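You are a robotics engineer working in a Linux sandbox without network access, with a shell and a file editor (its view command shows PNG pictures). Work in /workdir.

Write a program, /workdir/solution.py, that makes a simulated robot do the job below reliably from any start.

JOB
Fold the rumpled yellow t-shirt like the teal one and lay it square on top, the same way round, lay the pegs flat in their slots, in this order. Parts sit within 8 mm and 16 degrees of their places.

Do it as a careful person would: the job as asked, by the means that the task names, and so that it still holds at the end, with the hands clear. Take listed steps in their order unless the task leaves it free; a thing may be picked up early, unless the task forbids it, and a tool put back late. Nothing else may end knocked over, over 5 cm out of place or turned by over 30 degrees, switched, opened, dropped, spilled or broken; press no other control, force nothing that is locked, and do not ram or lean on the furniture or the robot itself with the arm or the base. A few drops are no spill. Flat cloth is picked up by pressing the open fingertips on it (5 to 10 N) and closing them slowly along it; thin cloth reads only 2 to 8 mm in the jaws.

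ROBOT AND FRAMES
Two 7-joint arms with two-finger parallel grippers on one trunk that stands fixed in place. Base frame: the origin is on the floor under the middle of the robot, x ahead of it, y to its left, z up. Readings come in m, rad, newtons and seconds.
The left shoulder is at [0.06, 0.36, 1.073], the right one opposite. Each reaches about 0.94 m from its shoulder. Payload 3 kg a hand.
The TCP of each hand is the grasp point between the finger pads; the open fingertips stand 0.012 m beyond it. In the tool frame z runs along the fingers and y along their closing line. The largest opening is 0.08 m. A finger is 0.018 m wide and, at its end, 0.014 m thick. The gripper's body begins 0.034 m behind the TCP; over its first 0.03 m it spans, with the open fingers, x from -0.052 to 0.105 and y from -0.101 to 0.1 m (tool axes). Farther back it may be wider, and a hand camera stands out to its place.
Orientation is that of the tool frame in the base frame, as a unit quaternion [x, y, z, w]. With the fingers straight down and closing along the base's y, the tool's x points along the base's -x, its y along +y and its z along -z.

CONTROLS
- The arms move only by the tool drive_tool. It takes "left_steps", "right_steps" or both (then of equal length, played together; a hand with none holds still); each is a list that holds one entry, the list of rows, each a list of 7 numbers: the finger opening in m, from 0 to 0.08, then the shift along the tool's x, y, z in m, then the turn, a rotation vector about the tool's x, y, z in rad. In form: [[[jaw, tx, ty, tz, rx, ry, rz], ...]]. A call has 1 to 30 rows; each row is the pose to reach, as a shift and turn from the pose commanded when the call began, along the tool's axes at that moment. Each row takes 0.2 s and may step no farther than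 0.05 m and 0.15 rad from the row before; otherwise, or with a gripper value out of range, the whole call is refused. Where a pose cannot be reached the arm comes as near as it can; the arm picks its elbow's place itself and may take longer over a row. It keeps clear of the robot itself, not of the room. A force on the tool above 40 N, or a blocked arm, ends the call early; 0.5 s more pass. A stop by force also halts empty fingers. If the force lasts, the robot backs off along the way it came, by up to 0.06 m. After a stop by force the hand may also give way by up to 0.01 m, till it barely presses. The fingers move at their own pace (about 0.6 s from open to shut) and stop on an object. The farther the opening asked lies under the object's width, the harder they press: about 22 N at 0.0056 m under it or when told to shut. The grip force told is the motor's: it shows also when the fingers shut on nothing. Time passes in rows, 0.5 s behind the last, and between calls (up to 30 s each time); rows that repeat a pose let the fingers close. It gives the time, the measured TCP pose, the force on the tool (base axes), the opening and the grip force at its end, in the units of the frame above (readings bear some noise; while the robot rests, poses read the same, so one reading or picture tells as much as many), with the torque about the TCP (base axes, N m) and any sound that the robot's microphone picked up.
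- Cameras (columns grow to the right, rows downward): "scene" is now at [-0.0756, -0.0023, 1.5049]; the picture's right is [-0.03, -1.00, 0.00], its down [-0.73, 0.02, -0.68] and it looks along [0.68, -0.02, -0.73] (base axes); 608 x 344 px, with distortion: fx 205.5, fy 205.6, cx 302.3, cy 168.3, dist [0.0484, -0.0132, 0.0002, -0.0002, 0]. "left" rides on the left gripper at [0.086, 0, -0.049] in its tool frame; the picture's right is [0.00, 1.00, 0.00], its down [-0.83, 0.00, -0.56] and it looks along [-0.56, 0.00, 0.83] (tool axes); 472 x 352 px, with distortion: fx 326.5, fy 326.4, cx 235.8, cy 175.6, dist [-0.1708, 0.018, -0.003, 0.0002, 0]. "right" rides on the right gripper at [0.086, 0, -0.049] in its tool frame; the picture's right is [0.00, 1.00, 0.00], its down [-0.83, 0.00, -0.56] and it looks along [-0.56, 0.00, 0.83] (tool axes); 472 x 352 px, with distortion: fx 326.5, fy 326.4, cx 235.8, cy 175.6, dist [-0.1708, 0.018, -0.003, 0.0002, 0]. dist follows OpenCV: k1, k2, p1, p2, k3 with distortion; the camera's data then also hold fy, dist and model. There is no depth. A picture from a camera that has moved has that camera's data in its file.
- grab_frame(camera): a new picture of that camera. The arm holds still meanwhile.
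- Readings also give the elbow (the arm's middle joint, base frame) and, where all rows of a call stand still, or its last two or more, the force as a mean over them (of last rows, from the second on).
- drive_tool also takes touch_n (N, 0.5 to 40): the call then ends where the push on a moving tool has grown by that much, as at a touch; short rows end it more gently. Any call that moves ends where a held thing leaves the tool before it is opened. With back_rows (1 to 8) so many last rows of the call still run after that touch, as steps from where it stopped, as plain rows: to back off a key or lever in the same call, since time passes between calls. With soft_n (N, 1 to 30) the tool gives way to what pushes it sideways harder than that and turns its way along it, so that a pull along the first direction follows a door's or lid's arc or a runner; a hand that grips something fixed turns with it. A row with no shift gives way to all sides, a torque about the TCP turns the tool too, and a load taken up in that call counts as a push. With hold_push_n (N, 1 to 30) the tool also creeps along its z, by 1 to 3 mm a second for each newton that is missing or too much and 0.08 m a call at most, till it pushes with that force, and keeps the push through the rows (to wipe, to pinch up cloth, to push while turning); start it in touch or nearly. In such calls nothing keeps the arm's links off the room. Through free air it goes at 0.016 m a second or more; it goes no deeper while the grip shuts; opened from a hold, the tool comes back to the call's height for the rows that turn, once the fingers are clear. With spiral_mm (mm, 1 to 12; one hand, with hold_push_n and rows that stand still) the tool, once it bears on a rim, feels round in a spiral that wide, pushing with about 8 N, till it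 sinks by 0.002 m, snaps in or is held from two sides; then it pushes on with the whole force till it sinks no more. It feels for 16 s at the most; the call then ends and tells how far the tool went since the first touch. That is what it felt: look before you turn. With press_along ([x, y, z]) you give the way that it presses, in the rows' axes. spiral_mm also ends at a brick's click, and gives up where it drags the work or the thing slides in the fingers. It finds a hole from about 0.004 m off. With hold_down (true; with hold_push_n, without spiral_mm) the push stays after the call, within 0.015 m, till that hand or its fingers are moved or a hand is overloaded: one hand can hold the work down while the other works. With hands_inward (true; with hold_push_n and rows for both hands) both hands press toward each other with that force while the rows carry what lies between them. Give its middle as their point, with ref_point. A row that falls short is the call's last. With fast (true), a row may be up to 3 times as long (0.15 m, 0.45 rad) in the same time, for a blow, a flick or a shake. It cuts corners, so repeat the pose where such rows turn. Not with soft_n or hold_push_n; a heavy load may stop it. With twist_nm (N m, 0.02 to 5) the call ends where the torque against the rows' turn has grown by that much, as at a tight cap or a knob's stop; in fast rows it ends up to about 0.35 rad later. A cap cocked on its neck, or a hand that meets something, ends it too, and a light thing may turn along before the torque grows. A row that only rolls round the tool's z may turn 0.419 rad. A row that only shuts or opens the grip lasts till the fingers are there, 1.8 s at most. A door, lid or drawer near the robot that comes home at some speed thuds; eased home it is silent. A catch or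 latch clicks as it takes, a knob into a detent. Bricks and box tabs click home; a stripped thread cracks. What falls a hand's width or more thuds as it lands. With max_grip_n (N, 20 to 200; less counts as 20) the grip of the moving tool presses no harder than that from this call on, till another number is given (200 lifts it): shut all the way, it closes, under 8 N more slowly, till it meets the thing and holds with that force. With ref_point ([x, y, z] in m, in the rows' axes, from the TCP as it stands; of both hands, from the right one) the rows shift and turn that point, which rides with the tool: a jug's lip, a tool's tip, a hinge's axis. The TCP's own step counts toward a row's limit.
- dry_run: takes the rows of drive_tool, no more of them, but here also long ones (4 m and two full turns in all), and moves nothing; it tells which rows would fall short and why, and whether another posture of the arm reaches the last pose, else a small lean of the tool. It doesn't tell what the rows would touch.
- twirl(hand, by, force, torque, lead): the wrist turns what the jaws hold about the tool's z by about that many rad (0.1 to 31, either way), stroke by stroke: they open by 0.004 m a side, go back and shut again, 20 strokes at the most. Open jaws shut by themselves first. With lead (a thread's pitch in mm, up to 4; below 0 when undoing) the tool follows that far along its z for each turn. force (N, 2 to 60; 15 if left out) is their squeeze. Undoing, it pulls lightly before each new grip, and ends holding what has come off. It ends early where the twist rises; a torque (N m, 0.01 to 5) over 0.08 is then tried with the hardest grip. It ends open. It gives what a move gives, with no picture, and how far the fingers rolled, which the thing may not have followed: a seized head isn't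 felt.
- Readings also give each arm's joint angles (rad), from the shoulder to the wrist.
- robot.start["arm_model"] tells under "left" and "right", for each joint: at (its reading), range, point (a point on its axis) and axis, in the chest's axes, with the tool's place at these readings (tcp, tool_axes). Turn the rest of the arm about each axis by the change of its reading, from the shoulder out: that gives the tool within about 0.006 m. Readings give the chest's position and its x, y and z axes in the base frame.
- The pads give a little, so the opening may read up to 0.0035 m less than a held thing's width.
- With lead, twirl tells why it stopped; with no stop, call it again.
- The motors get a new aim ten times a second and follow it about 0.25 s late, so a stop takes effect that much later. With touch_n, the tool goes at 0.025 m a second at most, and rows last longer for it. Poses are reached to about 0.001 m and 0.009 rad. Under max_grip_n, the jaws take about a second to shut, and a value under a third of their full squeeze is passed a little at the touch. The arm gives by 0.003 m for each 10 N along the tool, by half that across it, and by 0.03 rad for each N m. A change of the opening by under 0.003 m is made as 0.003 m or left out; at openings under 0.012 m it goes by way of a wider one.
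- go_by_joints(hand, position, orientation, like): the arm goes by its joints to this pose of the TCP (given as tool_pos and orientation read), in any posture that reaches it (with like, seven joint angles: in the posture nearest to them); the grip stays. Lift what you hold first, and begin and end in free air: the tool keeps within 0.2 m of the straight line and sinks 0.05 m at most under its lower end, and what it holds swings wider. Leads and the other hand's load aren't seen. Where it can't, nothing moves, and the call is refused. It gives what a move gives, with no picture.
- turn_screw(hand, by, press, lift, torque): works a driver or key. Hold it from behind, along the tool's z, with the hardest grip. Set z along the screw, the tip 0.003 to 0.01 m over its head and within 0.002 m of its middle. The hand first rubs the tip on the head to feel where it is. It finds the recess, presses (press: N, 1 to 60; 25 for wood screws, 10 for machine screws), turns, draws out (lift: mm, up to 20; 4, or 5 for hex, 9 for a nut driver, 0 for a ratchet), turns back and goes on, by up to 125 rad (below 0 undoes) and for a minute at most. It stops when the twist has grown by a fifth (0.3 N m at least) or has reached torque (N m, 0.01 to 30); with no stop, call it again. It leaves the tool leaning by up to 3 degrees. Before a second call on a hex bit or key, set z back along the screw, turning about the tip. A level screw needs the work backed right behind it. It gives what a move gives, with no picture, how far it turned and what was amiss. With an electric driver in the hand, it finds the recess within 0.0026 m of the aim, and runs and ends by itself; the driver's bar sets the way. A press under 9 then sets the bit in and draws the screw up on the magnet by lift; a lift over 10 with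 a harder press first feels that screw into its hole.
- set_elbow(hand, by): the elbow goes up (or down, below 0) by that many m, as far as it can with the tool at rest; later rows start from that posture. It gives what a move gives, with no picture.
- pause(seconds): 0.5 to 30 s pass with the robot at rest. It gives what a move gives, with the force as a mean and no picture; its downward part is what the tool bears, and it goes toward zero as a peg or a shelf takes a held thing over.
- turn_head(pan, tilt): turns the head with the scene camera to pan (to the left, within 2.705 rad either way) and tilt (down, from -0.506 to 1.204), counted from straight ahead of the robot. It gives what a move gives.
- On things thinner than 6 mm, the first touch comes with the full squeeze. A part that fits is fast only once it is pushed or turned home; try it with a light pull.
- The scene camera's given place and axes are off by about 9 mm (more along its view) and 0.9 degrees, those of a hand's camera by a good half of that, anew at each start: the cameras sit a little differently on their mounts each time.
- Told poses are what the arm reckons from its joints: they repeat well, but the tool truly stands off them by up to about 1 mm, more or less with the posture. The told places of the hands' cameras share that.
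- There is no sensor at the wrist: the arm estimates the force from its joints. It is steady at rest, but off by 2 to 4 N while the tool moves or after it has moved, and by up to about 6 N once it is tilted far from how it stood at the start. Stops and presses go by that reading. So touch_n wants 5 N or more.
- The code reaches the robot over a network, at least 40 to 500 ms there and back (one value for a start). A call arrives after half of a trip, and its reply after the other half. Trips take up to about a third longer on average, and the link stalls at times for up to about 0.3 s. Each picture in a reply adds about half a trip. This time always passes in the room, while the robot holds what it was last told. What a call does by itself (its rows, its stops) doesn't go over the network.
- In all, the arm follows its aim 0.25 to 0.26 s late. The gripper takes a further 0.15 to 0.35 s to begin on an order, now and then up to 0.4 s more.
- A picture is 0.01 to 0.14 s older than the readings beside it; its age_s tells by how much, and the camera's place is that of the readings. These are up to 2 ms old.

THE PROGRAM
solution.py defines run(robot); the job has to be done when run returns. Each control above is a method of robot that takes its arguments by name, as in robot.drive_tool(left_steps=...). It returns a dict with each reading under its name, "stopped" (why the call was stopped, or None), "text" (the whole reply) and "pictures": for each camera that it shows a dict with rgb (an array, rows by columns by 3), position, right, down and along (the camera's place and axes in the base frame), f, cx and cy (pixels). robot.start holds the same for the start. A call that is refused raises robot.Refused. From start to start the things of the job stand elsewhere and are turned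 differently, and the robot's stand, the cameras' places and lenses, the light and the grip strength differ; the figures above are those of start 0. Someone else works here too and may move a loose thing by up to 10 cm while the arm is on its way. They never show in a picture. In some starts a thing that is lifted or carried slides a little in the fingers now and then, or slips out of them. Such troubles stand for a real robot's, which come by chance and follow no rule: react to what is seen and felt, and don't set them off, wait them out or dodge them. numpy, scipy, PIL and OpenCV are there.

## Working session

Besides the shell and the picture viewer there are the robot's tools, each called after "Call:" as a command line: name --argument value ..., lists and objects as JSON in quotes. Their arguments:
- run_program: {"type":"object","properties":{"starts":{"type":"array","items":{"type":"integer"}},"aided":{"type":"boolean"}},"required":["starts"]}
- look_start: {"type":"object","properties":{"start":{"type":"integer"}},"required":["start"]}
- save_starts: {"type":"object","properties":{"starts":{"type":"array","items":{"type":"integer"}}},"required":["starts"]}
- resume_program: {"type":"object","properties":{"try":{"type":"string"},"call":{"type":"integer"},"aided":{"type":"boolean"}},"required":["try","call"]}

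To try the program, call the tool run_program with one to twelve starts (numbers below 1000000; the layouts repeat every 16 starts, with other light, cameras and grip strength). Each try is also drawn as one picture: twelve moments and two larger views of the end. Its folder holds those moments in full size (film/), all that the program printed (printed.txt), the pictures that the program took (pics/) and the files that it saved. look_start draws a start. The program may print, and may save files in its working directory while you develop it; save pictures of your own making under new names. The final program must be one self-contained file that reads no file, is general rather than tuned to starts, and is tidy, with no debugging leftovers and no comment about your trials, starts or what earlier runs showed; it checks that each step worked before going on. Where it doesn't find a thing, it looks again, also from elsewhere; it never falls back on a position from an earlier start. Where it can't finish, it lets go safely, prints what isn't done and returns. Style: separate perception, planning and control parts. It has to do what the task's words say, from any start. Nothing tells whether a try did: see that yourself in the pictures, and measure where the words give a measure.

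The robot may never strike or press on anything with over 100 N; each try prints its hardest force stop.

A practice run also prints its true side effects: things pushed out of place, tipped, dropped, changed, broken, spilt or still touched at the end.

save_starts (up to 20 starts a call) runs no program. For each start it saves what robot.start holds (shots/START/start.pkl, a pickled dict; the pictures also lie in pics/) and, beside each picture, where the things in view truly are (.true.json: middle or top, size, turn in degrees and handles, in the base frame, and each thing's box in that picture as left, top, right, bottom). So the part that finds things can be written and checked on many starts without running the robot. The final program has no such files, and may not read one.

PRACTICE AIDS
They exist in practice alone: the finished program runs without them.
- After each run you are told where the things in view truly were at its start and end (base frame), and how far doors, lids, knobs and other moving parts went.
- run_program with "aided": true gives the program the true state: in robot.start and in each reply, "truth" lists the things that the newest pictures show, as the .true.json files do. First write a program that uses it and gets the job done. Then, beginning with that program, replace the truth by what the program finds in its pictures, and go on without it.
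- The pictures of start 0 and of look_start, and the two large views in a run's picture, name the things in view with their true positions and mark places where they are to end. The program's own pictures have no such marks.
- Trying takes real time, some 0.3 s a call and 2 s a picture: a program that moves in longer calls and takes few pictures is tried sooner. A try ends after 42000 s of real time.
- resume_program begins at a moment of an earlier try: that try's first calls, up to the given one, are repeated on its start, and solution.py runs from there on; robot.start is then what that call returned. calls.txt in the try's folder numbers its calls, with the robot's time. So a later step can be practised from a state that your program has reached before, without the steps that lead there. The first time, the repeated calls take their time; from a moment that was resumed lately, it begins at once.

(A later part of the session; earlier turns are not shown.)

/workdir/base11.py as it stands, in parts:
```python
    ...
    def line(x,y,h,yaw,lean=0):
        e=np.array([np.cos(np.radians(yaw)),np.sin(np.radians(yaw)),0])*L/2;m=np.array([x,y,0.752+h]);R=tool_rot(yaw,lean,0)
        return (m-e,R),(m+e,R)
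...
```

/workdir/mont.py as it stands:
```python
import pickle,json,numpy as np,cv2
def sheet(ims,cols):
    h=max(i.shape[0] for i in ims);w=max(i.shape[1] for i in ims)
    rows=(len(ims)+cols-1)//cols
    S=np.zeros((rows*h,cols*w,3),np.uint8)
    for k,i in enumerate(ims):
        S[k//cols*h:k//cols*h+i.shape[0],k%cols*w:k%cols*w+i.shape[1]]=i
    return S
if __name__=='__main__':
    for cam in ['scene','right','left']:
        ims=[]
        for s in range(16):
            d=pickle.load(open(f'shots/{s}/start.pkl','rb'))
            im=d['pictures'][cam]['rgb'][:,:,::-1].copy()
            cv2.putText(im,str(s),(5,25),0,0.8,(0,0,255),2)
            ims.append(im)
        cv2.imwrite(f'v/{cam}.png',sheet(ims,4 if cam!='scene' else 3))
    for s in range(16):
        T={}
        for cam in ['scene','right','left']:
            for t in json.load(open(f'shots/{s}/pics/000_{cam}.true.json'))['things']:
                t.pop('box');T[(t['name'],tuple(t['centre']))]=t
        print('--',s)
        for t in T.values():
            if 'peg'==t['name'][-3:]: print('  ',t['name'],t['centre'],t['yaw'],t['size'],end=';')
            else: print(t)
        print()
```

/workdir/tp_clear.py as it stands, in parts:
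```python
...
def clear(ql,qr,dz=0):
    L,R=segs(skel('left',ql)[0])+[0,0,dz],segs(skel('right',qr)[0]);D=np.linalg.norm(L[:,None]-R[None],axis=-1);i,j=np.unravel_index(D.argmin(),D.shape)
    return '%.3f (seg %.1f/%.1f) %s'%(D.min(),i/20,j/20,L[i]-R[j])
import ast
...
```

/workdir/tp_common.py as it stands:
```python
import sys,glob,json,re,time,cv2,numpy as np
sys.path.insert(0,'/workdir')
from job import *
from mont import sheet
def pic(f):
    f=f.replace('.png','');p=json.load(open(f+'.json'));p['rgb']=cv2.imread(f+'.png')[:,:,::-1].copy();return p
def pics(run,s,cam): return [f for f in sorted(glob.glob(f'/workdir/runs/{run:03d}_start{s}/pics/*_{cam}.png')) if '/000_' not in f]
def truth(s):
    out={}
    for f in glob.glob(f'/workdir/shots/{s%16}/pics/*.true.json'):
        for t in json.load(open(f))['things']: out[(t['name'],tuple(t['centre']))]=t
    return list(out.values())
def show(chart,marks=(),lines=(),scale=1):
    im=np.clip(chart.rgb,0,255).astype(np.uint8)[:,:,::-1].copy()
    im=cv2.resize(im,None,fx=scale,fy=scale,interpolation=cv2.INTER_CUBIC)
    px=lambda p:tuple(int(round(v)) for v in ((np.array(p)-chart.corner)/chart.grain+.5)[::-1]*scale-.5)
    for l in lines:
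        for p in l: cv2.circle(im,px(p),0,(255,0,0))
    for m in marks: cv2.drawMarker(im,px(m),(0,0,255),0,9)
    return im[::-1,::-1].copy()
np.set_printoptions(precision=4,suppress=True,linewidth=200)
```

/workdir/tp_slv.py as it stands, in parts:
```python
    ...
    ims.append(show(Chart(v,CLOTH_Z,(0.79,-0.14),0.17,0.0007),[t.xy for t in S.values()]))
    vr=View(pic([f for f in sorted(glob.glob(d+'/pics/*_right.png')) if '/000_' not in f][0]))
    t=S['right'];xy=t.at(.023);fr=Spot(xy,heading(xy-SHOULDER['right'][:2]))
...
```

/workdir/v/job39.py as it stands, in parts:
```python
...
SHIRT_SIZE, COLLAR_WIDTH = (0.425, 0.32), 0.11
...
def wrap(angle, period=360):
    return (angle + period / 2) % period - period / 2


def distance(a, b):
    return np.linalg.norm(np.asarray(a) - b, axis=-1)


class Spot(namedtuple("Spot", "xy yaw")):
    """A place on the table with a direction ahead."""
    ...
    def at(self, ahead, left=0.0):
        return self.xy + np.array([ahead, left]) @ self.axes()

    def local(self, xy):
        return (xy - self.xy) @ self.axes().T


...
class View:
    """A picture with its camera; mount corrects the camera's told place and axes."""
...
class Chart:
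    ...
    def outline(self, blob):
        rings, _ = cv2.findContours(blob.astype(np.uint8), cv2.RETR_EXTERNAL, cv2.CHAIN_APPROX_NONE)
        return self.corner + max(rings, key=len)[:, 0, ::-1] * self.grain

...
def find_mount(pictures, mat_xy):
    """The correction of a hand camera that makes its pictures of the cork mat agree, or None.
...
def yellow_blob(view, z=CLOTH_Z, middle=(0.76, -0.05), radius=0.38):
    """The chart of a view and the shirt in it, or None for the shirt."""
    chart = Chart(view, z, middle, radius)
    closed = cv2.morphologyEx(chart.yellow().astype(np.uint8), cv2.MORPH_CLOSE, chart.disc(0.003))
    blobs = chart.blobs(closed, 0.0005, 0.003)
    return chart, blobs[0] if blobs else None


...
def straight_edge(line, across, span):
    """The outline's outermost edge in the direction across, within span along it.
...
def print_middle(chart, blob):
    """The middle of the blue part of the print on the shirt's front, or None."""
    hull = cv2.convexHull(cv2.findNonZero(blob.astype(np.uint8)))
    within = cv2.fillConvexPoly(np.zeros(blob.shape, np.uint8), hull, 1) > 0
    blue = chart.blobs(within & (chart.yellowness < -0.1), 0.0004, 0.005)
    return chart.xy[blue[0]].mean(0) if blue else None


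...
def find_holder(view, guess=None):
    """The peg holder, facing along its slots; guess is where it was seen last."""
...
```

View /workdir/v/a.png

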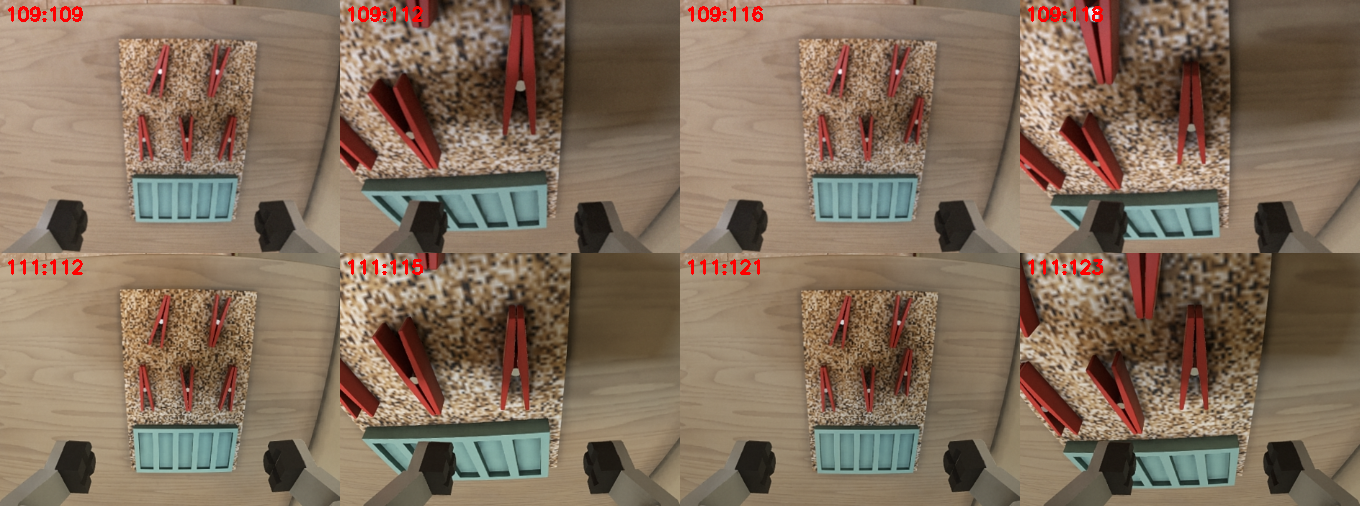

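Call:
run_program --starts '[116,117,118,119,120,121,122,123,124,125,126,127]'

```text
start 116: the program ran to its end; ended at 334 s after 185 calls; force stops 0; side effects: none; picture: runs/039_start116/film.png
truly, at the start (base frame, m): yellow t-shirt middle [0.821, -0.126, 0.772], its own corners (two of the hem, then the upper outer ends) [[0.742, -0.13, 0.741], [0.814, -0.122, 0.741], [0.87, -0.225, 0.741], [0.766, -0.049, 0.741]], the middle of its top edge [0.905, -0.149, 0.745], 21% lying open; peg holder middle [0.863, 0.295, 0.753], turned -90.0 degrees; red peg middle [0.746, 0.361, 0.754], turned -6.0 degrees; red peg middle [0.746, 0.295, 0.754], turned -176.0 degrees; red peg middle [0.746, 0.229, 0.754], turned 5.0 degrees; red peg middle [0.643, 0.335, 0.754], turned 169.0 degrees; red peg middle [0.643, 0.255, 0.754], turned -14.0 degrees; cork mat middle [0.758, 0.295, 0.743], turned -90.0 degrees
truly, at the end (base frame, m): yellow t-shirt middle [0.747, -0.518, 0.802], its own corners (two of the hem, then the upper outer ends) [[0.811, -0.518, 0.804], [0.809, -0.551, 0.797], [0.774, -0.477, 0.788], [0.77, -0.571, 0.801]], the middle of its top edge [0.871, -0.515, 0.787], 29% lying open; peg holder middle [0.861, 0.295, 0.753], turned -90.0 degrees; red peg middle [0.86, 0.364, 0.762], turned 0.0 degrees; red peg middle [0.86, 0.295, 0.762], turned 179.0 degrees; red peg middle [0.861, 0.227, 0.762], turned -1.0 degrees; red peg middle [0.86, 0.332, 0.762], turned -178.0 degrees; red peg middle [0.86, 0.261, 0.762], turned 1.0 degrees; cork mat middle [0.758, 0.295, 0.743], turned -90.0 degrees; folded teal t-shirt middle [0.758, -0.514, 0.777], turned -90.0 degrees; folded red t-shirt middle [0.756, -0.512, 0.756],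 turned -93.0 degrees; white laundry board middle [0.756, -0.512, 0.743], turned -91.0 degrees; hall door lever middle [0.588, -0.834, 1.021], turned to -0.0 degrees (shut 0.0, open 40.0)
truly, parts that move: hall door lever turns from 0 (shut) to 40 (open) degrees: -0 at the start, -0 to -0 on the way, -0 at the end

start 117: the program ran to its end; ended at 358 s after 186 calls; force stops 0; side effects: none; picture: runs/039_start117/film.png
truly, at the start (base frame, m): yellow t-shirt middle [0.821, -0.126, 0.772], its own corners (two of the hem, then the upper outer ends) [[0.742, -0.13, 0.741], [0.814, -0.122, 0.741], [0.87, -0.224, 0.741], [0.766, -0.049, 0.741]], the middle of its top edge [0.905, -0.148, 0.745], 21% lying open; peg holder middle [0.863, 0.29, 0.753], turned -90.0 degrees; red peg middle [0.746, 0.356, 0.754], turned -6.0 degrees; red peg middle [0.746, 0.29, 0.754], turned -176.0 degrees; red peg middle [0.746, 0.224, 0.754], turned 5.0 degrees; red peg middle [0.643, 0.33, 0.754], turned 169.0 degrees; red peg middle [0.643, 0.25, 0.754], turned -14.0 degrees; cork mat middle [0.758, 0.29, 0.743], turned -90.0 degrees; folded teal t-shirt middle [0.78, -0.445, 0.777], turned -87.0 degrees; folded red t-shirt middle [0.78, -0.44, 0.756], turned -89.0 degrees
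truly, at the end (base frame, m): yellow t-shirt middle [0.766, -0.447, 0.8], its own corners (two of the hem, then the upper outer ends) [[0.841, -0.431, 0.789], [0.842, -0.465, 0.797], [0.798, -0.406, 0.788], [0.793, -0.488, 0.797]], the middle of its top edge [0.887, -0.437, 0.787], 28% lying open; peg holder middle [0.863, 0.29, 0.753], turned -90.0 degrees; red peg middle [0.864, 0.362, 0.762], turned -7.0 degrees; red peg middle [0.863, 0.291, 0.762], turned 179.0 degrees; red peg middle [0.862, 0.222, 0.762], turned 0.0 degrees; red peg middle [0.862, 0.325, 0.762], turned 180.0 degrees; red peg middle [0.862, 0.257, 0.762], turned 0.0 degrees; cork mat middle [0.758, 0.29, 0.743], turned -90.0 degrees; folded teal t-shirt middle [0.772, -0.438, 0.777], turned -88.0 degrees; folded red t-shirt middle [0.771, -0.434, 0.756], turned -90.0 degrees; white laundry board middle [0.769, -0.436, 0.743], turned -89.0 degrees; hall door lever middle [0.589, -0.834, 1.021], turned to -0.0 degrees (shut 0.0, open 40.0)
truly, parts that move: hall door lever turns from 0 (shut) to 40 (open) degrees: -0 at the start, -0 to -0 on the way, -0 at the end

start 118: the program ran to its end; ended at 359 s after 185 calls; force stops 0; side effects: none; picture: runs/039_start118/film.png
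truly, at the start (base frame, m): yellow t-shirt middle [0.821, -0.126, 0.772], its own corners (two of the hem, then the upper outer ends) [[0.742, -0.13, 0.741], [0.814, -0.122, 0.741], [0.87, -0.225, 0.741], [0.766, -0.049, 0.741]], the middle of its top edge [0.905, -0.149, 0.745], 21% lying open; peg holder middle [0.862, 0.264, 0.753], turned -92.0 degrees; red peg middle [0.746, 0.333, 0.754], turned -8.0 degrees; red peg middle [0.745, 0.267, 0.754], turned -178.0 degrees; red peg middle [0.743, 0.201, 0.754], turned 3.0 degrees; red peg middle [0.643, 0.309, 0.754], turned 167.0 degrees; red peg middle [0.641, 0.229, 0.754], turned -16.0 degrees; cork mat middle [0.757, 0.266, 0.743], turned -92.0 degrees
truly, at the end (base frame, m): yellow t-shirt middle [0.726, -0.478, 0.801], its own corners (two of the hem, then the upper outer ends) [[0.803, -0.455, 0.789], [0.801, -0.484, 0.8], [0.75, -0.433, 0.789], [0.755, -0.519, 0.798]], the middle of its top edge [0.844, -0.457, 0.787], 28% lying open; peg holder middle [0.859, 0.264, 0.753], turned -92.0 degrees; red peg middle [0.861, 0.334, 0.762], turned -2.0 degrees; red peg middle [0.859, 0.266, 0.762], turned 179.0 degrees; red peg middle [0.856, 0.197, 0.762], turned 0.0 degrees; red peg middle [0.859, 0.3, 0.762], turned 179.0 degrees; red peg middle [0.859, 0.234, 0.762], turned -7.0 degrees; cork mat middle [0.757, 0.266, 0.743], turned -92.0 degrees; folded teal t-shirt middle [0.73, -0.471, 0.777], turned -83.0 degrees; folded red t-shirt middle [0.73, -0.463, 0.756], turned -85.0 degrees; white laundry board middle [0.727, -0.469, 0.743], turned -84.0 degrees; hall door lever middle [0.588, -0.834, 1.021], turned to -0.0 degrees (shut 0.0, open 40.0)
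truly, parts that move: hall door lever turns from 0 (shut) to 40 (open) degrees: -0 at the start, -0 to -0 on the way, -0 at the end

start 119: the program ran to its end; ended at 393 s after 207 calls; force stops 0; side effects: none; picture: runs/039_start119/film.png
truly, at the start (base frame, m): yellow t-shirt middle [0.821, -0.126, 0.772], its own corners (two of the hem, then the upper outer ends) [[0.742, -0.13, 0.741], [0.814, -0.122, 0.741], [0.87, -0.225, 0.741], [0.766, -0.049, 0.741]], the middle of its top edge [0.905, -0.149, 0.745], 21% lying open; peg holder middle [0.863, 0.295, 0.753], turned -90.0 degrees; red peg middle [0.746, 0.361, 0.754], turned -6.0 degrees; red peg middle [0.746, 0.295, 0.754], turned -176.0 degrees; red peg middle [0.746, 0.229, 0.754], turned 5.0 degrees; red peg middle [0.643, 0.335, 0.754], turned 169.0 degrees; red peg middle [0.643, 0.255, 0.754], turned -14.0 degrees
truly, at the end (base frame, m): yellow t-shirt middle [0.767, -0.455, 0.802], its own corners (two of the hem, then the upper outer ends) [[0.841, -0.428, 0.789], [0.835, -0.467, 0.794], [0.792, -0.412, 0.788], [0.79, -0.494, 0.805]], the middle of its top edge [0.883, -0.432, 0.787], 28% lying open; peg holder middle [0.862, 0.294, 0.753], turned -90.0 degrees; red peg middle [0.862, 0.364, 0.762], turned 0.0 degrees; red peg middle [0.862, 0.296, 0.762], turned -179.0 degrees; red peg middle [0.86, 0.225, 0.762], turned 0.0 degrees; red peg middle [0.862, 0.332, 0.762], turned -175.0 degrees; red peg middle [0.861, 0.26, 0.762], turned 0.0 degrees; cork mat middle [0.758, 0.295, 0.743], turned -90.0 degrees; folded teal t-shirt middle [0.765, -0.449, 0.777], turned -81.0 degrees; folded red t-shirt middle [0.765, -0.44, 0.756], turned -84.0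 degrees; white laundry board middle [0.762, -0.447, 0.743], turned -82.0 degrees; hall door lever middle [0.588, -0.834, 1.021], turned to -0.0 degrees (shut 0.0, open 40.0)
truly, parts that move: hall door lever turns from 0 (shut) to 40 (open) degrees: -0 at the start, -0 to -0 on the way, -0 at the end

start 120: the program ran to its end; ended at 351 s after 185 calls; force stops 0; side effects: none; picture: runs/039_start120/film.png
truly, at the start (base frame, m): yellow t-shirt middle [0.821, -0.126, 0.772], its own corners (two of the hem, then the upper outer ends) [[0.742, -0.13, 0.741], [0.814, -0.122, 0.741], [0.87, -0.225, 0.741], [0.766, -0.049, 0.741]], the middle of its top edge [0.905, -0.149, 0.745], 21% lying open; peg holder middle [0.863, 0.295, 0.753], turned -90.0 degrees; red peg middle [0.746, 0.361, 0.754], turned -6.0 degrees; red peg middle [0.746, 0.295, 0.754], turned -176.0 degrees; red peg middle [0.746, 0.229, 0.754], turned 5.0 degrees; red peg middle [0.643, 0.335, 0.754], turned 169.0 degrees; red peg middle [0.643, 0.255, 0.754], turned -14.0 degrees; cork mat middle [0.758, 0.295, 0.743], turned -90.0 degrees
truly, at the end (base frame, m): yellow t-shirt middle [0.746, -0.511, 0.801], its own corners (two of the hem, then the upper outer ends) [[0.831, -0.522, 0.789], [0.801, -0.546, 0.807], [0.757, -0.471, 0.788], [0.774, -0.556, 0.802]], the middle of its top edge [0.86, -0.549, 0.789], 28% lying open; peg holder middle [0.861, 0.295, 0.753], turned -91.0 degrees; red peg middle [0.863, 0.366, 0.762], turned -4.0 degrees; red peg middle [0.86, 0.299, 0.762], turned -176.0 degrees; red peg middle [0.86, 0.228, 0.762], turned 1.0 degrees; red peg middle [0.861, 0.333, 0.762], turned -175.0 degrees; red peg middle [0.86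, 0.265, 0.762], turned -6.0 degrees; cork mat middle [0.758, 0.295, 0.743], turned -90.0 degrees; folded teal t-shirt middle [0.762, -0.503, 0.777], turned -102.0 degrees; folded red t-shirt middle [0.761, -0.502, 0.756], turned -105.0 degrees; white laundry board middle [0.76, -0.5, 0.743], turned -103.0 degrees; hall door lever middle [0.588, -0.834, 1.021], turned to -0.0 degrees (shut 0.0, open 40.0)
truly, parts that move: hall door lever turns from 0 (shut) to 40 (open) degrees: -0 at the start, -0 to -0 on the way, -0 at the end

start 121: the program ran to its end; ended at 397 s after 195 calls; force stops 0; side effects: none; picture: runs/039_start121/film.png
truly, at the start (base frame, m): yellow t-shirt middle [0.821, -0.126, 0.772], its own corners (two of the hem, then the upper outer ends) [[0.742, -0.13, 0.741], [0.814, -0.122, 0.741], [0.87, -0.224, 0.741], [0.766, -0.049, 0.741]], the middle of its top edge [0.905, -0.148, 0.745], 21% lying open; peg holder middle [0.857, 0.293, 0.753], turned -96.0 degrees; red peg middle [0.748, 0.371, 0.754], turned -12.0 degrees; red peg middle [0.74, 0.305, 0.754], turned 178.0 degrees; red peg middle [0.733, 0.239, 0.754], turned -1.0 degrees; red peg middle [0.642, 0.356, 0.754], turned 163.0 degrees; red peg middle [0.634, 0.276, 0.754], turned -20.0 degrees
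truly, at the end (base frame, m): yellow t-shirt middle [0.77, -0.496, 0.8], its own corners (two of the hem, then the upper outer ends) [[0.837, -0.508, 0.792], [0.831, -0.528, 0.793], [0.811, -0.464, 0.789], [0.776, -0.543, 0.801]], the middle of its top edge [0.891, -0.521, 0.788], 29% lying open; peg holder middle [0.856, 0.292, 0.753], turned -96.0 degrees; red peg middle [0.864, 0.364, 0.762], turned -11.0 degrees; red peg middle [0.856, 0.293, 0.762], turned 173.0 degrees; red peg middle [0.847, 0.225, 0.762], turned -7.0 degrees; red peg middle [0.859, 0.328, 0.762], turned 174.0 degrees; red peg middle [0.852, 0.26, 0.762], turned -6.0 degrees; cork mat middle [0.752, 0.304, 0.743], turned -96.0 degrees; folded teal t-shirt middle [0.78, -0.491, 0.777], turned -105.0 degrees; folded red t-shirt middle [0.778, -0.488, 0.756], turned -108.0 degrees; white laundry board middle [0.777, -0.487, 0.743], turned -106.0 degrees; hall door lever middle [0.589, -0.834, 1.021], turned to -0.0 degrees (shut 0.0, open 40.0)
truly, parts that move: hall door lever turns from 0 (shut) to 40 (open) degrees: -0 at the start, -0 to -0 on the way, -0 at the end

start 122: the program ran to its end; ended at 370 s after 204 calls; force stops 0; side effects: none; picture: runs/039_start122/film.png
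truly, at the start (base frame, m): yellow t-shirt middle [0.821, -0.126, 0.772], its own corners (two of the hem, then the upper outer ends) [[0.742, -0.13, 0.741], [0.814, -0.122, 0.741], [0.87, -0.224, 0.741], [0.766, -0.049, 0.741]], the middle of its top edge [0.905, -0.148, 0.745], 21% lying open; peg holder middle [0.861, 0.27, 0.753], turned -95.0 degrees; red peg middle [0.751, 0.347, 0.754], turned -11.0 degrees; red peg middle [0.745, 0.281, 0.754], turned 179.0 degrees; red peg middle [0.739, 0.215, 0.754], turned 0.0 degrees; red peg middle [0.646, 0.331, 0.754], turned 164.0 degrees; red peg middle [0.638, 0.251, 0.754], turned -19.0 degrees; cork mat middle [0.757, 0.28, 0.743], turned -95.0 degrees
truly, at the end (base frame, m): yellow t-shirt middle [0.756, -0.509, 0.8], its own corners (two of the hem, then the upper outer ends) [[0.835, -0.5, 0.789], [0.826, -0.535, 0.794], [0.787, -0.47, 0.788], [0.772, -0.547, 0.799]], the middle of its top edge [0.875, -0.503, 0.789], 28% lying open; peg holder middle [0.86, 0.27, 0.753], turned -95.0 degrees; red peg middle [0.865, 0.339, 0.762], turned -6.0 degrees; red peg middle [0.86, 0.274, 0.762], turned 180.0 degrees; red peg middle [0.853, 0.201, 0.762], turned -6.0 degrees; red peg middle [0.863, 0.308, 0.762], turned 180.0 degrees; red peg middle [0.858, 0.236, 0.762], turned -6.0 degrees; cork mat middle [0.757, 0.28, 0.743], turned -95.0 degrees; folded teal t-shirt middle [0.763, -0.502, 0.777], turned -90.0 degrees; folded red t-shirt middle [0.761, -0.499, 0.756], turned -92.0 degrees; white laundry board middle [0.76, -0.499, 0.743], turned -91.0 degrees; hall door lever middle [0.589, -0.834, 1.021], turned to -0.0 degrees (shut 0.0, open 40.0)
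truly, parts that move: hall door lever turns from 0 (shut) to 40 (open) degrees: -0 at the start, -0 to -0 on the way, -0 at the end

start 123: the program ran to its end; ended at 348 s after 186 calls; force stops 0; side effects: none; picture: runs/039_start123/film.png
truly, at the start (base frame, m): yellow t-shirt middle [0.821, -0.126, 0.772], its own corners (two of the hem, then the upper outer ends) [[0.742, -0.13, 0.741], [0.814, -0.122, 0.741], [0.87, -0.225, 0.741], [0.766, -0.049, 0.741]], the middle of its top edge [0.905, -0.149, 0.745], 21% lying open; peg holder middle [0.863, 0.304, 0.753], turned -96.0 degrees; red peg middle [0.754, 0.382, 0.754], turned -12.0 degrees; red peg middle [0.747, 0.317, 0.754], turned 178.0 degrees; red peg middle [0.739, 0.251, 0.754], turned -1.0 degrees; red peg middle [0.649, 0.368, 0.754], turned 163.0 degrees; red peg middle [0.64, 0.289, 0.754], turned -20.0 degrees; cork mat middle [0.759, 0.316, 0.743], turned -96.0 degrees
truly, at the end (base frame, m): yellow t-shirt middle [0.752, -0.475, 0.801], its own corners (two of the hem, then the upper outer ends) [[0.826, -0.448, 0.789], [0.823, -0.477, 0.796], [0.76, -0.431, 0.788], [0.784, -0.514, 0.798]], the middle of its top edge [0.87, -0.444, 0.789], 29% lying open; peg holder middle [0.862, 0.304, 0.753], turned -96.0 degrees; red peg middle [0.869, 0.376, 0.762], turned -10.0 degrees; red peg middle [0.862, 0.306, 0.762], turned 175.0 degrees; red peg middle [0.854, 0.236, 0.762], turned -5.0 degrees; red peg middle [0.864, 0.341, 0.762], turned 176.0 degrees; red peg middle [0.858, 0.275, 0.762], turned -11.0 degrees; cork mat middle [0.759, 0.316, 0.743], turned -96.0 degrees; folded teal t-shirt middle [0.76, -0.465, 0.777], turned -75.0 degrees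; folded red t-shirt middle [0.759, -0.456, 0.756], turned -78.0 degrees; white laundry board middle [0.758, -0.464, 0.743], turned -76.0 degrees; hall door lever middle [0.588, -0.834, 1.021], turned to -0.0 degrees (shut 0.0, open 40.0)
truly, parts that move: hall door lever turns from 0 (shut) to 40 (open) degrees: -0 at the start, -0 to -0 on the way, -0 at the end

start 124: the program ran to its end; ended at 327 s after 186 calls; force stops 0; side effects: none; picture: runs/039_start124/film.png
truly, at the start (base frame, m): yellow t-shirt middle [0.821, -0.126, 0.772], its own corners (two of the hem, then the upper outer ends) [[0.742, -0.13, 0.741], [0.814, -0.122, 0.741], [0.87, -0.225, 0.741], [0.766, -0.049, 0.741]], the middle of its top edge [0.905, -0.149, 0.745], 21% lying open; peg holder middle [0.863, 0.295, 0.753], turned -90.0 degrees; red peg middle [0.746, 0.361, 0.754], turned -6.0 degrees; red peg middle [0.746, 0.295, 0.754], turned -176.0 degrees; red peg middle [0.746, 0.229, 0.754], turned 5.0 degrees; red peg middle [0.643, 0.335, 0.754], turned 169.0 degrees; red peg middle [0.643, 0.255, 0.754], turned -14.0 degrees
truly, at the end (base frame, m): yellow t-shirt middle [0.788, -0.49, 0.8], its own corners (two of the hem, then the upper outer ends) [[0.877, -0.479, 0.789], [0.869, -0.517, 0.789], [0.819, -0.451, 0.788], [0.802, -0.529, 0.804]], the middle of its top edge [0.903, -0.496, 0.787], 28% lying open; peg holder middle [0.861, 0.295, 0.753], turned -90.0 degrees; red peg middle [0.86, 0.364, 0.762], turned 0.0 degrees; red peg middle [0.861, 0.296, 0.762], turned 180.0 degrees; red peg middle [0.86, 0.227, 0.762], turned 1.0 degrees; red peg middle [0.861, 0.329, 0.762], turned 179.0 degrees; red peg middle [0.861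, 0.261, 0.762], turned 2.0 degrees; cork mat middle [0.758, 0.295, 0.743], turned -90.0 degrees; folded teal t-shirt middle [0.79, -0.484, 0.777], turned -95.0 degrees; folded red t-shirt middle [0.789, -0.485, 0.756], turned -97.0 degrees; white laundry board middle [0.788, -0.481, 0.743], turned -96.0 degrees; hall door lever middle [0.588, -0.834, 1.021], turned to -0.0 degrees (shut 0.0, open 40.0)
truly, parts that move: hall door lever turns from 0 (shut) to 40 (open) degrees: -0 at the start, -0 to -0 on the way, -0 at the end

start 125: the program ran to its end; ended at 322 s after 186 calls; force stops 0; side effects: none; picture: runs/039_start125/film.png
truly, at the start (base frame, m): yellow t-shirt middle [0.821, -0.126, 0.772], its own corners (two of the hem, then the upper outer ends) [[0.742, -0.13, 0.741], [0.814, -0.122, 0.741], [0.87, -0.225, 0.741], [0.766, -0.049, 0.741]], the middle of its top edge [0.905, -0.149, 0.745], 21% lying open; peg holder middle [0.863, 0.295, 0.753], turned -90.0 degrees; red peg middle [0.746, 0.361, 0.754], turned -6.0 degrees; red peg middle [0.746, 0.295, 0.754], turned -176.0 degrees; red peg middle [0.746, 0.229, 0.754], turned 5.0 degrees; red peg middle [0.643, 0.335, 0.754], turned 169.0 degrees; red peg middle [0.643, 0.255, 0.754], turned -14.0 degrees
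truly, at the end (base frame, m): yellow t-shirt middle [0.732, -0.508, 0.801], its own corners (two of the hem, then the upper outer ends) [[0.801, -0.506, 0.789], [0.803, -0.533, 0.793], [0.767, -0.47, 0.788], [0.759, -0.531, 0.804]], the middle of its top edge [0.854, -0.508, 0.789], 29% lying open; peg holder middle [0.861, 0.294, 0.753], turned -91.0 degrees; red peg middle [0.863, 0.366, 0.762], turned -7.0 degrees; red peg middle [0.859, 0.295, 0.762], turned -180.0 degrees; red peg middle [0.859, 0.225, 0.762], turned -3.0 degrees; red peg middle [0.862, 0.329, 0.762], turned 178.0 degrees; red peg middle [0.859, 0.261, 0.762], turned -1.0 degrees; cork mat middle [0.758, 0.295, 0.743], turned -90.0 degrees; folded teal t-shirt middle [0.742, -0.502, 0.777], turned -92.0 degrees; folded red t-shirt middle [0.74, -0.5, 0.756], turned -94.0 degrees; white laundry board middle [0.74, -0.499, 0.743], turned -93.0 degrees

start 126: the program ran to its end; ended at 352 s after 187 calls; force stops 0; side effects: none; picture: runs/039_start126/film.png
truly, at the start (base frame, m): yellow t-shirt middle [0.821, -0.126, 0.772], its own corners (two of the hem, then the upper outer ends) [[0.742, -0.13, 0.741], [0.814, -0.122, 0.741], [0.87, -0.225, 0.741], [0.766, -0.049, 0.741]], the middle of its top edge [0.905, -0.149, 0.745], 21% lying open; peg holder middle [0.863, 0.295, 0.753], turned -90.0 degrees; red peg middle [0.746, 0.361, 0.754], turned -6.0 degrees; red peg middle [0.746, 0.295, 0.754], turned -176.0 degrees; red peg middle [0.746, 0.229, 0.754], turned 5.0 degrees; red peg middle [0.643, 0.335, 0.754], turned 169.0 degrees; red peg middle [0.643, 0.255, 0.754], turned -14.0 degrees
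truly, at the end (base frame, m): yellow t-shirt middle [0.75, -0.46, 0.802], its own corners (two of the hem, then the upper outer ends) [[0.833, -0.445, 0.789], [0.813, -0.469, 0.793], [0.785, -0.414, 0.789], [0.779, -0.511, 0.803]], the middle of its top edge [0.87, -0.46, 0.786], 27% lying open; peg holder middle [0.859, 0.295, 0.753], turned -90.0 degrees; red peg middle [0.858, 0.365, 0.762], turned -2.0 degrees; red peg middle [0.858, 0.296, 0.762], turned -180.0 degrees; red peg middle [0.858, 0.226, 0.762], turned 0.0 degrees; red peg middle [0.858, 0.333, 0.762], turned -174.0 degrees; red peg middle [0.858, 0.263, 0.762], turned -1.0 degrees; cork mat middle [0.758, 0.295, 0.743], turned -90.0 degrees; folded teal t-shirt middle [0.755, -0.454, 0.777], turned -90.0 degrees; folded red t-shirt middle [0.753, -0.452, 0.756], turned -92.0 degrees; white laundry board middle [0.753, -0.453, 0.743], turned -91.0 degrees; hall door lever middle [0.588, -0.834, 1.021], turned to -0.0 degrees (shut 0.0, open 40.0)
truly, parts that move: hall door lever turns from 0 (shut) to 40 (open) degrees: -0 at the start, -0 to -0 on the way, -0 at the end

start 127: the program ran to its end; ended at 340 s after 185 calls; force stops 0; side effects: none; picture: runs/039_start127/film.png
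truly, at the start (base frame, m): yellow t-shirt middle [0.821, -0.126, 0.772], its own corners (two of the hem, then the upper outer ends) [[0.742, -0.13, 0.741], [0.814, -0.122, 0.741], [0.87, -0.225, 0.741], [0.766, -0.049, 0.741]], the middle of its top edge [0.905, -0.149, 0.745], 21% lying open; peg holder middle [0.863, 0.295, 0.753], turned -90.0 degrees; red peg middle [0.746, 0.361, 0.754], turned -6.0 degrees; red peg middle [0.746, 0.295, 0.754], turned -176.0 degrees; red peg middle [0.746, 0.229, 0.754], turned 5.0 degrees; red peg middle [0.643, 0.335, 0.754], turned 169.0 degrees; red peg middle [0.643, 0.255, 0.754], turned -14.0 degrees
truly, at the end (base frame, m): yellow t-shirt middle [0.718, -0.509, 0.8], its own corners (two of the hem, then the upper outer ends) [[0.798, -0.527, 0.789], [0.781, -0.55, 0.791], [0.752, -0.475, 0.788], [0.719, -0.564, 0.797]], the middle of its top edge [0.833, -0.538, 0.789], 28% lying open; peg holder middle [0.861, 0.294, 0.753], turned -91.0 degrees; red peg middle [0.862, 0.363, 0.762], turned 0.0 degrees; red peg middle [0.86, 0.298, 0.762], turned -178.0 degrees; red peg middle [0.859, 0.225, 0.762], turned -1.0 degrees; red peg middle [0.861, 0.331, 0.762], turned -179.0 degrees; red peg middle [0.859, 0.262, 0.762], turned -2.0 degrees; cork mat middle [0.758, 0.295, 0.743], turned -90.0 degrees; folded teal t-shirt middle [0.73, -0.504, 0.777], turned -106.0 degrees; folded red t-shirt middle [0.728, -0.5, 0.756], turned -109.0 degrees; white laundry board middle [0.729, -0.5, 0.743], turned -107.0 degrees; hall door lever middle [0.588, -0.834, 1.021], turned to -0.0 degrees (shut 0.0, open 40.0)
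truly, parts that move: hall door lever turns from 0 (shut) to 40 (open) degrees: -0 at the start, -0 to -0 on the way, -0 at the end
```

```bash
cd /workdir; for s in $(seq 116 127); do echo -n "$s: [$(cat runs/039_start$s/printed.txt | head -3)] "; done; echo; python3 tp_final.py 39 $(seq 116 127); python3 tp_width.py 39 $(seq 116 127); for s in 119 121 122; do ls runs/039_start$s/pics | grep png | sed 's/_left.png/L/;s/_right.png/R/' | tr '\n' ' '; echo; done
```

```text
116: [] 117: [] 118: [] 119: [] 120: [] 121: [] 122: [] 123: [] 124: [] 125: [] 126: [] 127: [] 
116 edge gaps near,right,far,left [-3. -5.  4.  1.] size [[223. 184.]] [[216. 178.]] turn -2.6
117 edge gaps near,right,far,left [  1. -12.   5.  -1.] size [[220. 190.]] [[217. 179.]] turn -2.0
118 edge gaps near,right,far,left [-2. -8.  6. -2.] size [[225. 185.]] [[217. 179.]] turn -1.5
119 edge gaps near,right,far,left [ 6. -8. 15.  1.] size [[226. 189.]] [[218. 180.]] turn -2.7
120 edge gaps near,right,far,left [-11. -10.   5.  -4.] size [[233. 185.]] [[217. 179.]] turn -2.6
121 edge gaps near,right,far,left [-2. -7. 13. -1.] size [[233. 186.]] [[217. 179.]] turn -0.8
122 edge gaps near,right,far,left [ -0. -13.  -1.   3.] size [[214. 193.]] [[215. 177.]] turn -3.4
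123 edge gaps near,right,far,left [-0. -9.  5.  3.] size [[221. 190.]] [[216. 179.]] turn -3.5
124 edge gaps near,right,far,left [  6. -12.   3.   1.] size [[214. 192.]] [[217. 179.]] turn -2.0
125 edge gaps near,right,far,left [ -2. -11.   0.   2.] size [[220. 193.]] [[218. 180.]] turn -1.4
126 edge gaps near,right,far,left [-1. -4.  9. -1.] size [[228. 183.]] [[218. 180.]] turn -1.9
127 edge gaps near,right,far,left [-8. -9.  2. -1.] size [[227. 186.]] [[217. 179.]] turn -2.6
116 teal 179 (-89,90) | teal 184 (-98,85) | yel 190 186 182 (-95,91) | yel 193 188 184 (-103,86)
117 teal 181 (-90,91) | teal 179 (-84,94) | yel 196 191 187 (-102,89) | yel 191 187 183 (-96,91)
118 teal 180 (-90,90) | teal 182 (-90,92) | yel 190 186 182 (-97,89) | yel 191 186 183 (-98,89)
119 teal 180 (-90,90) | teal 177 (-86,91) | yel 194 190 186 (-98,92) | yel 189 184 180 (-91,93)
120 teal 180 (-89,91) | teal 182 (-94,88) | yel 190 186 182 (-100,87) | yel 193 189 184 (-106,84)
121 teal 180 (-90,91) | teal 184 (-90,94) | yel 191 188 183 (-97,90) | yel 193 189 184 (-97,91)
122 teal 178 (-89,90) | teal 184 (-91,93) | yel 198 193 189 (-102,92) | yel 205 201 196 (-104,97)
123 teal 180 (-89,91) | teal 180 (-87,93) | yel 196 191 187 (-98,93) | yel 198 193 189 (-96,97)
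124 teal 180 (-90,91) | teal 181 (-90,92) | yel 197 193 189 (-102,91) | yel 197 193 188 (-100,93)
125 teal 182 (-90,91) | teal 179 (-91,88) | yel 198 193 189 (-101,93) | yel 193 189 184 (-102,87)
126 teal 181 (-90,91) | teal 185 (-100,85) | yel 188 184 179 (-94,90) | yel 192 187 183 (-103,84)
127 teal 180 (-89,91) | teal 180 (-92,88) | yel 192 188 183 (-99,89) | yel 192 187 183 (-100,87)
000L 000R 000_scene.png 003L 006L 008L 011L 013L 016L 019L 022R 034L 048L 051L 053R 060R 068R 072L 074L 077L 095L 099R 105R 112R 115L 117L 126L 135L 137L 146L 153L 155L 157L 159L 168L 175L 177L 179L 181L 190L 196L 199L 201L 203L 211L 218L 220L 222L 224L 233L 239L 241L 244L 
000L 000R 000_scene.png 004L 006L 009L 011L 014L 016L 020L 022R 034L 049L 051R 059R 066R 070L 072L 091L 094R 101R 108R 111L 114L 122L 129L 131L 133L 136L 144L 151L 153L 155L 157L 166L 173L 175L 177L 179L 187L 189L 197L 204L 206L 208L 210L 219L 225L 228L 230L 
000L 000R 000_scene.png 004L 006L 008L 011L 013L 016L 019L 022R 034L 049L 051R 058R 065R 069L 071L 090L 093R 100R 108R 111L 113L 122L 129L 131L 133L 135L 144L 150L 152L 155L 157L 165L 172L 174L 176L 178L 187L 193L 196L 198L 200L 208L 217L 219L 228L 234L 236L 238L 
```

View /workdir/v/a.png

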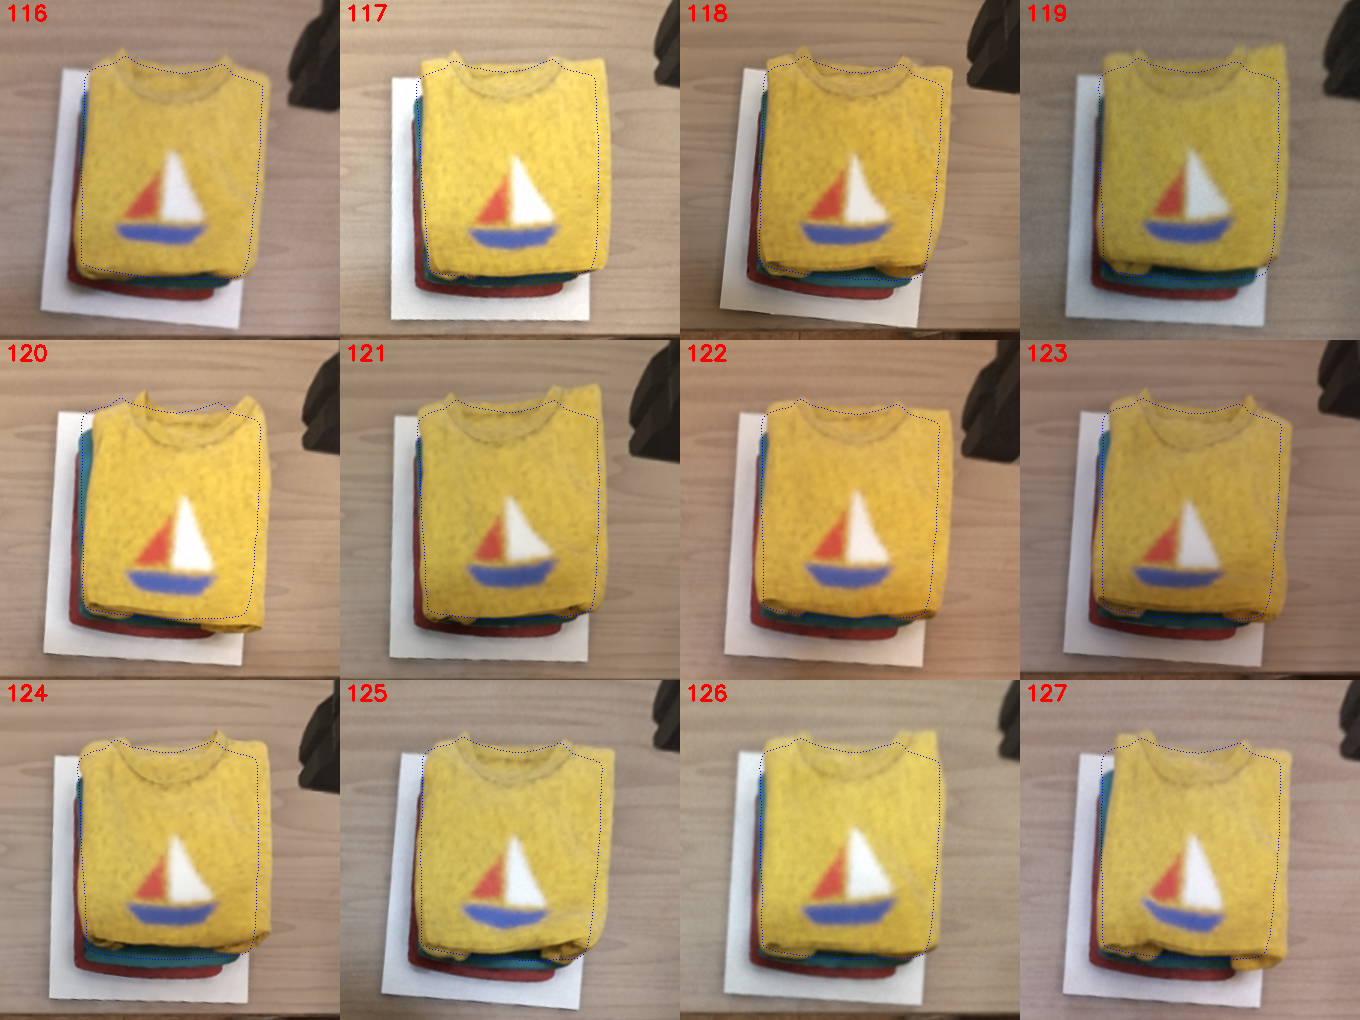

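```bash
cd /workdir; cp v/b.png v/holders39.png; python3 - <<'E'
from tp_common import *
ims=[]
for s,ns in((119,(48,51,74,77,117,126,135,137)),(121,(179,187,189,197)),(122,(200,208,217,219))):
    for n in ns:
        im=cv2.resize(cv2.imread(f'runs/039_start{s}/pics/{n:03d}_left.png'),None,fx=.72,fy=.72);cv2.putText(im,f'{s}:{n}',(5,20),0,.6,(0,0,255),2);ims.append(im)
cv2.imwrite('v/a.png',sheet(ims,4))
for run,S in((38,range(104,116)),(39,range(116,128))):
  for s in S:
    F=pics(run,s,'left');L=[pic(f) for f in F[:13]]
    holder=find_holder(View(L[0]));m=find_mount(L[1:5],holder.at(-.15))
    out=[]
    for p in L[8:10] if s==119 else L[8:9]:
        chart,blob=yellow_blob(View(p,m));front=print_middle(chart,blob)
        fold,stray=straight_edge(chart.outline(blob),90,(-front[0]-.11,-front[0]+.09));fold=Spot(fold.xy,fold.yaw-180)
        tips=np.reshape([fold.local(t.xy) for t in chart.tips(blob,.012,.42)],(-1,2));mid=fold.local(front)[1]
        col=[min(tips,key=lambda t:distance(t,[.225,mid+k*COLLAR_WIDTH/2])) for k in(-1,1)]
        out.append('stray %.1f collar %.0f len %.0f neck-print %.0f yaw %.1f'%(stray*1000,distance(*col)*1000,np.mean(col,0)[0]*1000,(np.mean(col,0)[1]-mid)*1000,fold.yaw))
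    chart,blob=yellow_blob(View(L[7],m));line=chart.outline(blob);near=line[:,0].min()
    sides=[straight_edge(line,90,(-near-.04,-near-.18)),straight_edge(line,-90,(near+.04,near+.18))];(l,_),(r,_)=sides
    hem,st=straight_edge(line,180,(-l.xy[1]+.03,-r.xy[1]-.03))
    print(s,'hem stray %.1f w %.0f'%(st*1000,distance(l.xy,r.xy)*1000),['%.1f/%.1f'%(wrap(a.yaw-hem.yaw+90,180),o*1000) for a,o in sides],*out)
E
```

```text
104 hem stray 2.2 w 323 ['0.7/0.6', '1.1/0.7'] stray 0.9 collar 107 len 242 neck-print 1 yaw -91.0
105 hem stray 2.0 w 323 ['0.9/0.8', '0.7/0.7'] stray 1.0 collar 111 len 237 neck-print -16 yaw -89.4
106 hem stray 2.4 w 322 ['0.3/0.7', '1.3/0.5'] stray 1.0 collar 106 len 241 neck-print -2 yaw -89.9
107 hem stray 2.7 w 324 ['1.0/0.8', '1.6/0.5'] stray 0.9 collar 99 len 244 neck-print -5 yaw -89.2
108 hem stray 2.5 w 322 ['0.6/0.7', '0.8/0.5'] stray 0.6 collar 101 len 239 neck-print -1 yaw -90.2
109 hem stray 2.1 w 323 ['0.4/0.8', '0.9/0.6'] stray 0.8 collar 108 len 246 neck-print -7 yaw -89.3
110 hem stray 2.4 w 323 ['1.2/0.8', '1.1/0.6'] stray 1.6 collar 109 len 246 neck-print -2 yaw -91.4
111 hem stray 2.4 w 325 ['0.6/0.7', '1.2/0.5'] stray 0.9 collar 105 len 242 neck-print -2 yaw -89.8
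112 hem stray 2.8 w 322 ['0.2/0.8', '1.3/0.6'] stray 1.3 collar 104 len 245 neck-print -5 yaw -91.0
113 hem stray 2.3 w 322 ['1.1/0.7', '0.5/0.6'] stray 1.6 collar 113 len 238 neck-print -7 yaw -89.7
114 hem stray 2.3 w 325 ['1.4/0.8', '0.9/0.6'] stray 1.0 collar 108 len 246 neck-print -5 yaw -91.3
115 hem stray 2.3 w 322 ['0.4/0.7', '0.8/0.4'] stray 0.7 collar 107 len 240 neck-print -3 yaw -89.3
116 hem stray 2.0 w 322 ['0.0/0.9', '1.1/0.1'] stray 2.0 collar 107 len 243 neck-print 2 yaw -91.3
117 hem stray 1.8 w 324 ['0.0/0.7', '0.8/0.4'] stray 1.0 collar 108 len 243 neck-print 1 yaw -90.8
118 hem stray 2.1 w 324 ['0.0/0.8', '0.5/0.9'] stray 0.7 collar 110 len 243 neck-print -3 yaw -90.5
119 hem stray 1.9 w 324 ['0.6/0.7', '0.8/0.6'] stray 1.3 collar 74 len 229 neck-print 4 yaw -90.8 stray 1.0 collar 82 len 229 neck-print 5 yaw -90.6
120 hem stray 2.2 w 323 ['0.3/0.6', '1.1/0.8'] stray 0.7 collar 107 len 240 neck-print -4 yaw -89.8
121 hem stray 2.1 w 324 ['0.8/0.6', '0.7/0.6'] stray 1.9 collar 106 len 246 neck-print -5 yaw -89.4
122 hem stray 2.1 w 322 ['0.5/0.7', '1.2/0.4'] stray 0.7 collar 102 len 236 neck-print 2 yaw -89.2
123 hem stray 2.3 w 321 ['0.7/0.6', '1.0/0.4'] stray 0.7 collar 111 len 237 neck-print -8 yaw -89.4
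124 hem stray 2.4 w 323 ['-0.1/0.7', '0.9/0.5'] stray 0.9 collar 107 len 231 neck-print -7 yaw -88.6
125 hem stray 2.3 w 323 ['0.8/0.9', '0.5/0.6'] stray 0.8 collar 109 len 239 neck-print -4 yaw -90.3
126 hem stray 2.1 w 323 ['0.4/0.8', '0.8/0.5'] stray 0.5 collar 104 len 241 neck-print -5 yaw -90.3
127 hem stray 1.8 w 323 ['0.7/0.5', '1.0/0.5'] stray 0.7 collar 107 len 233 neck-print -4 yaw -88.6
```

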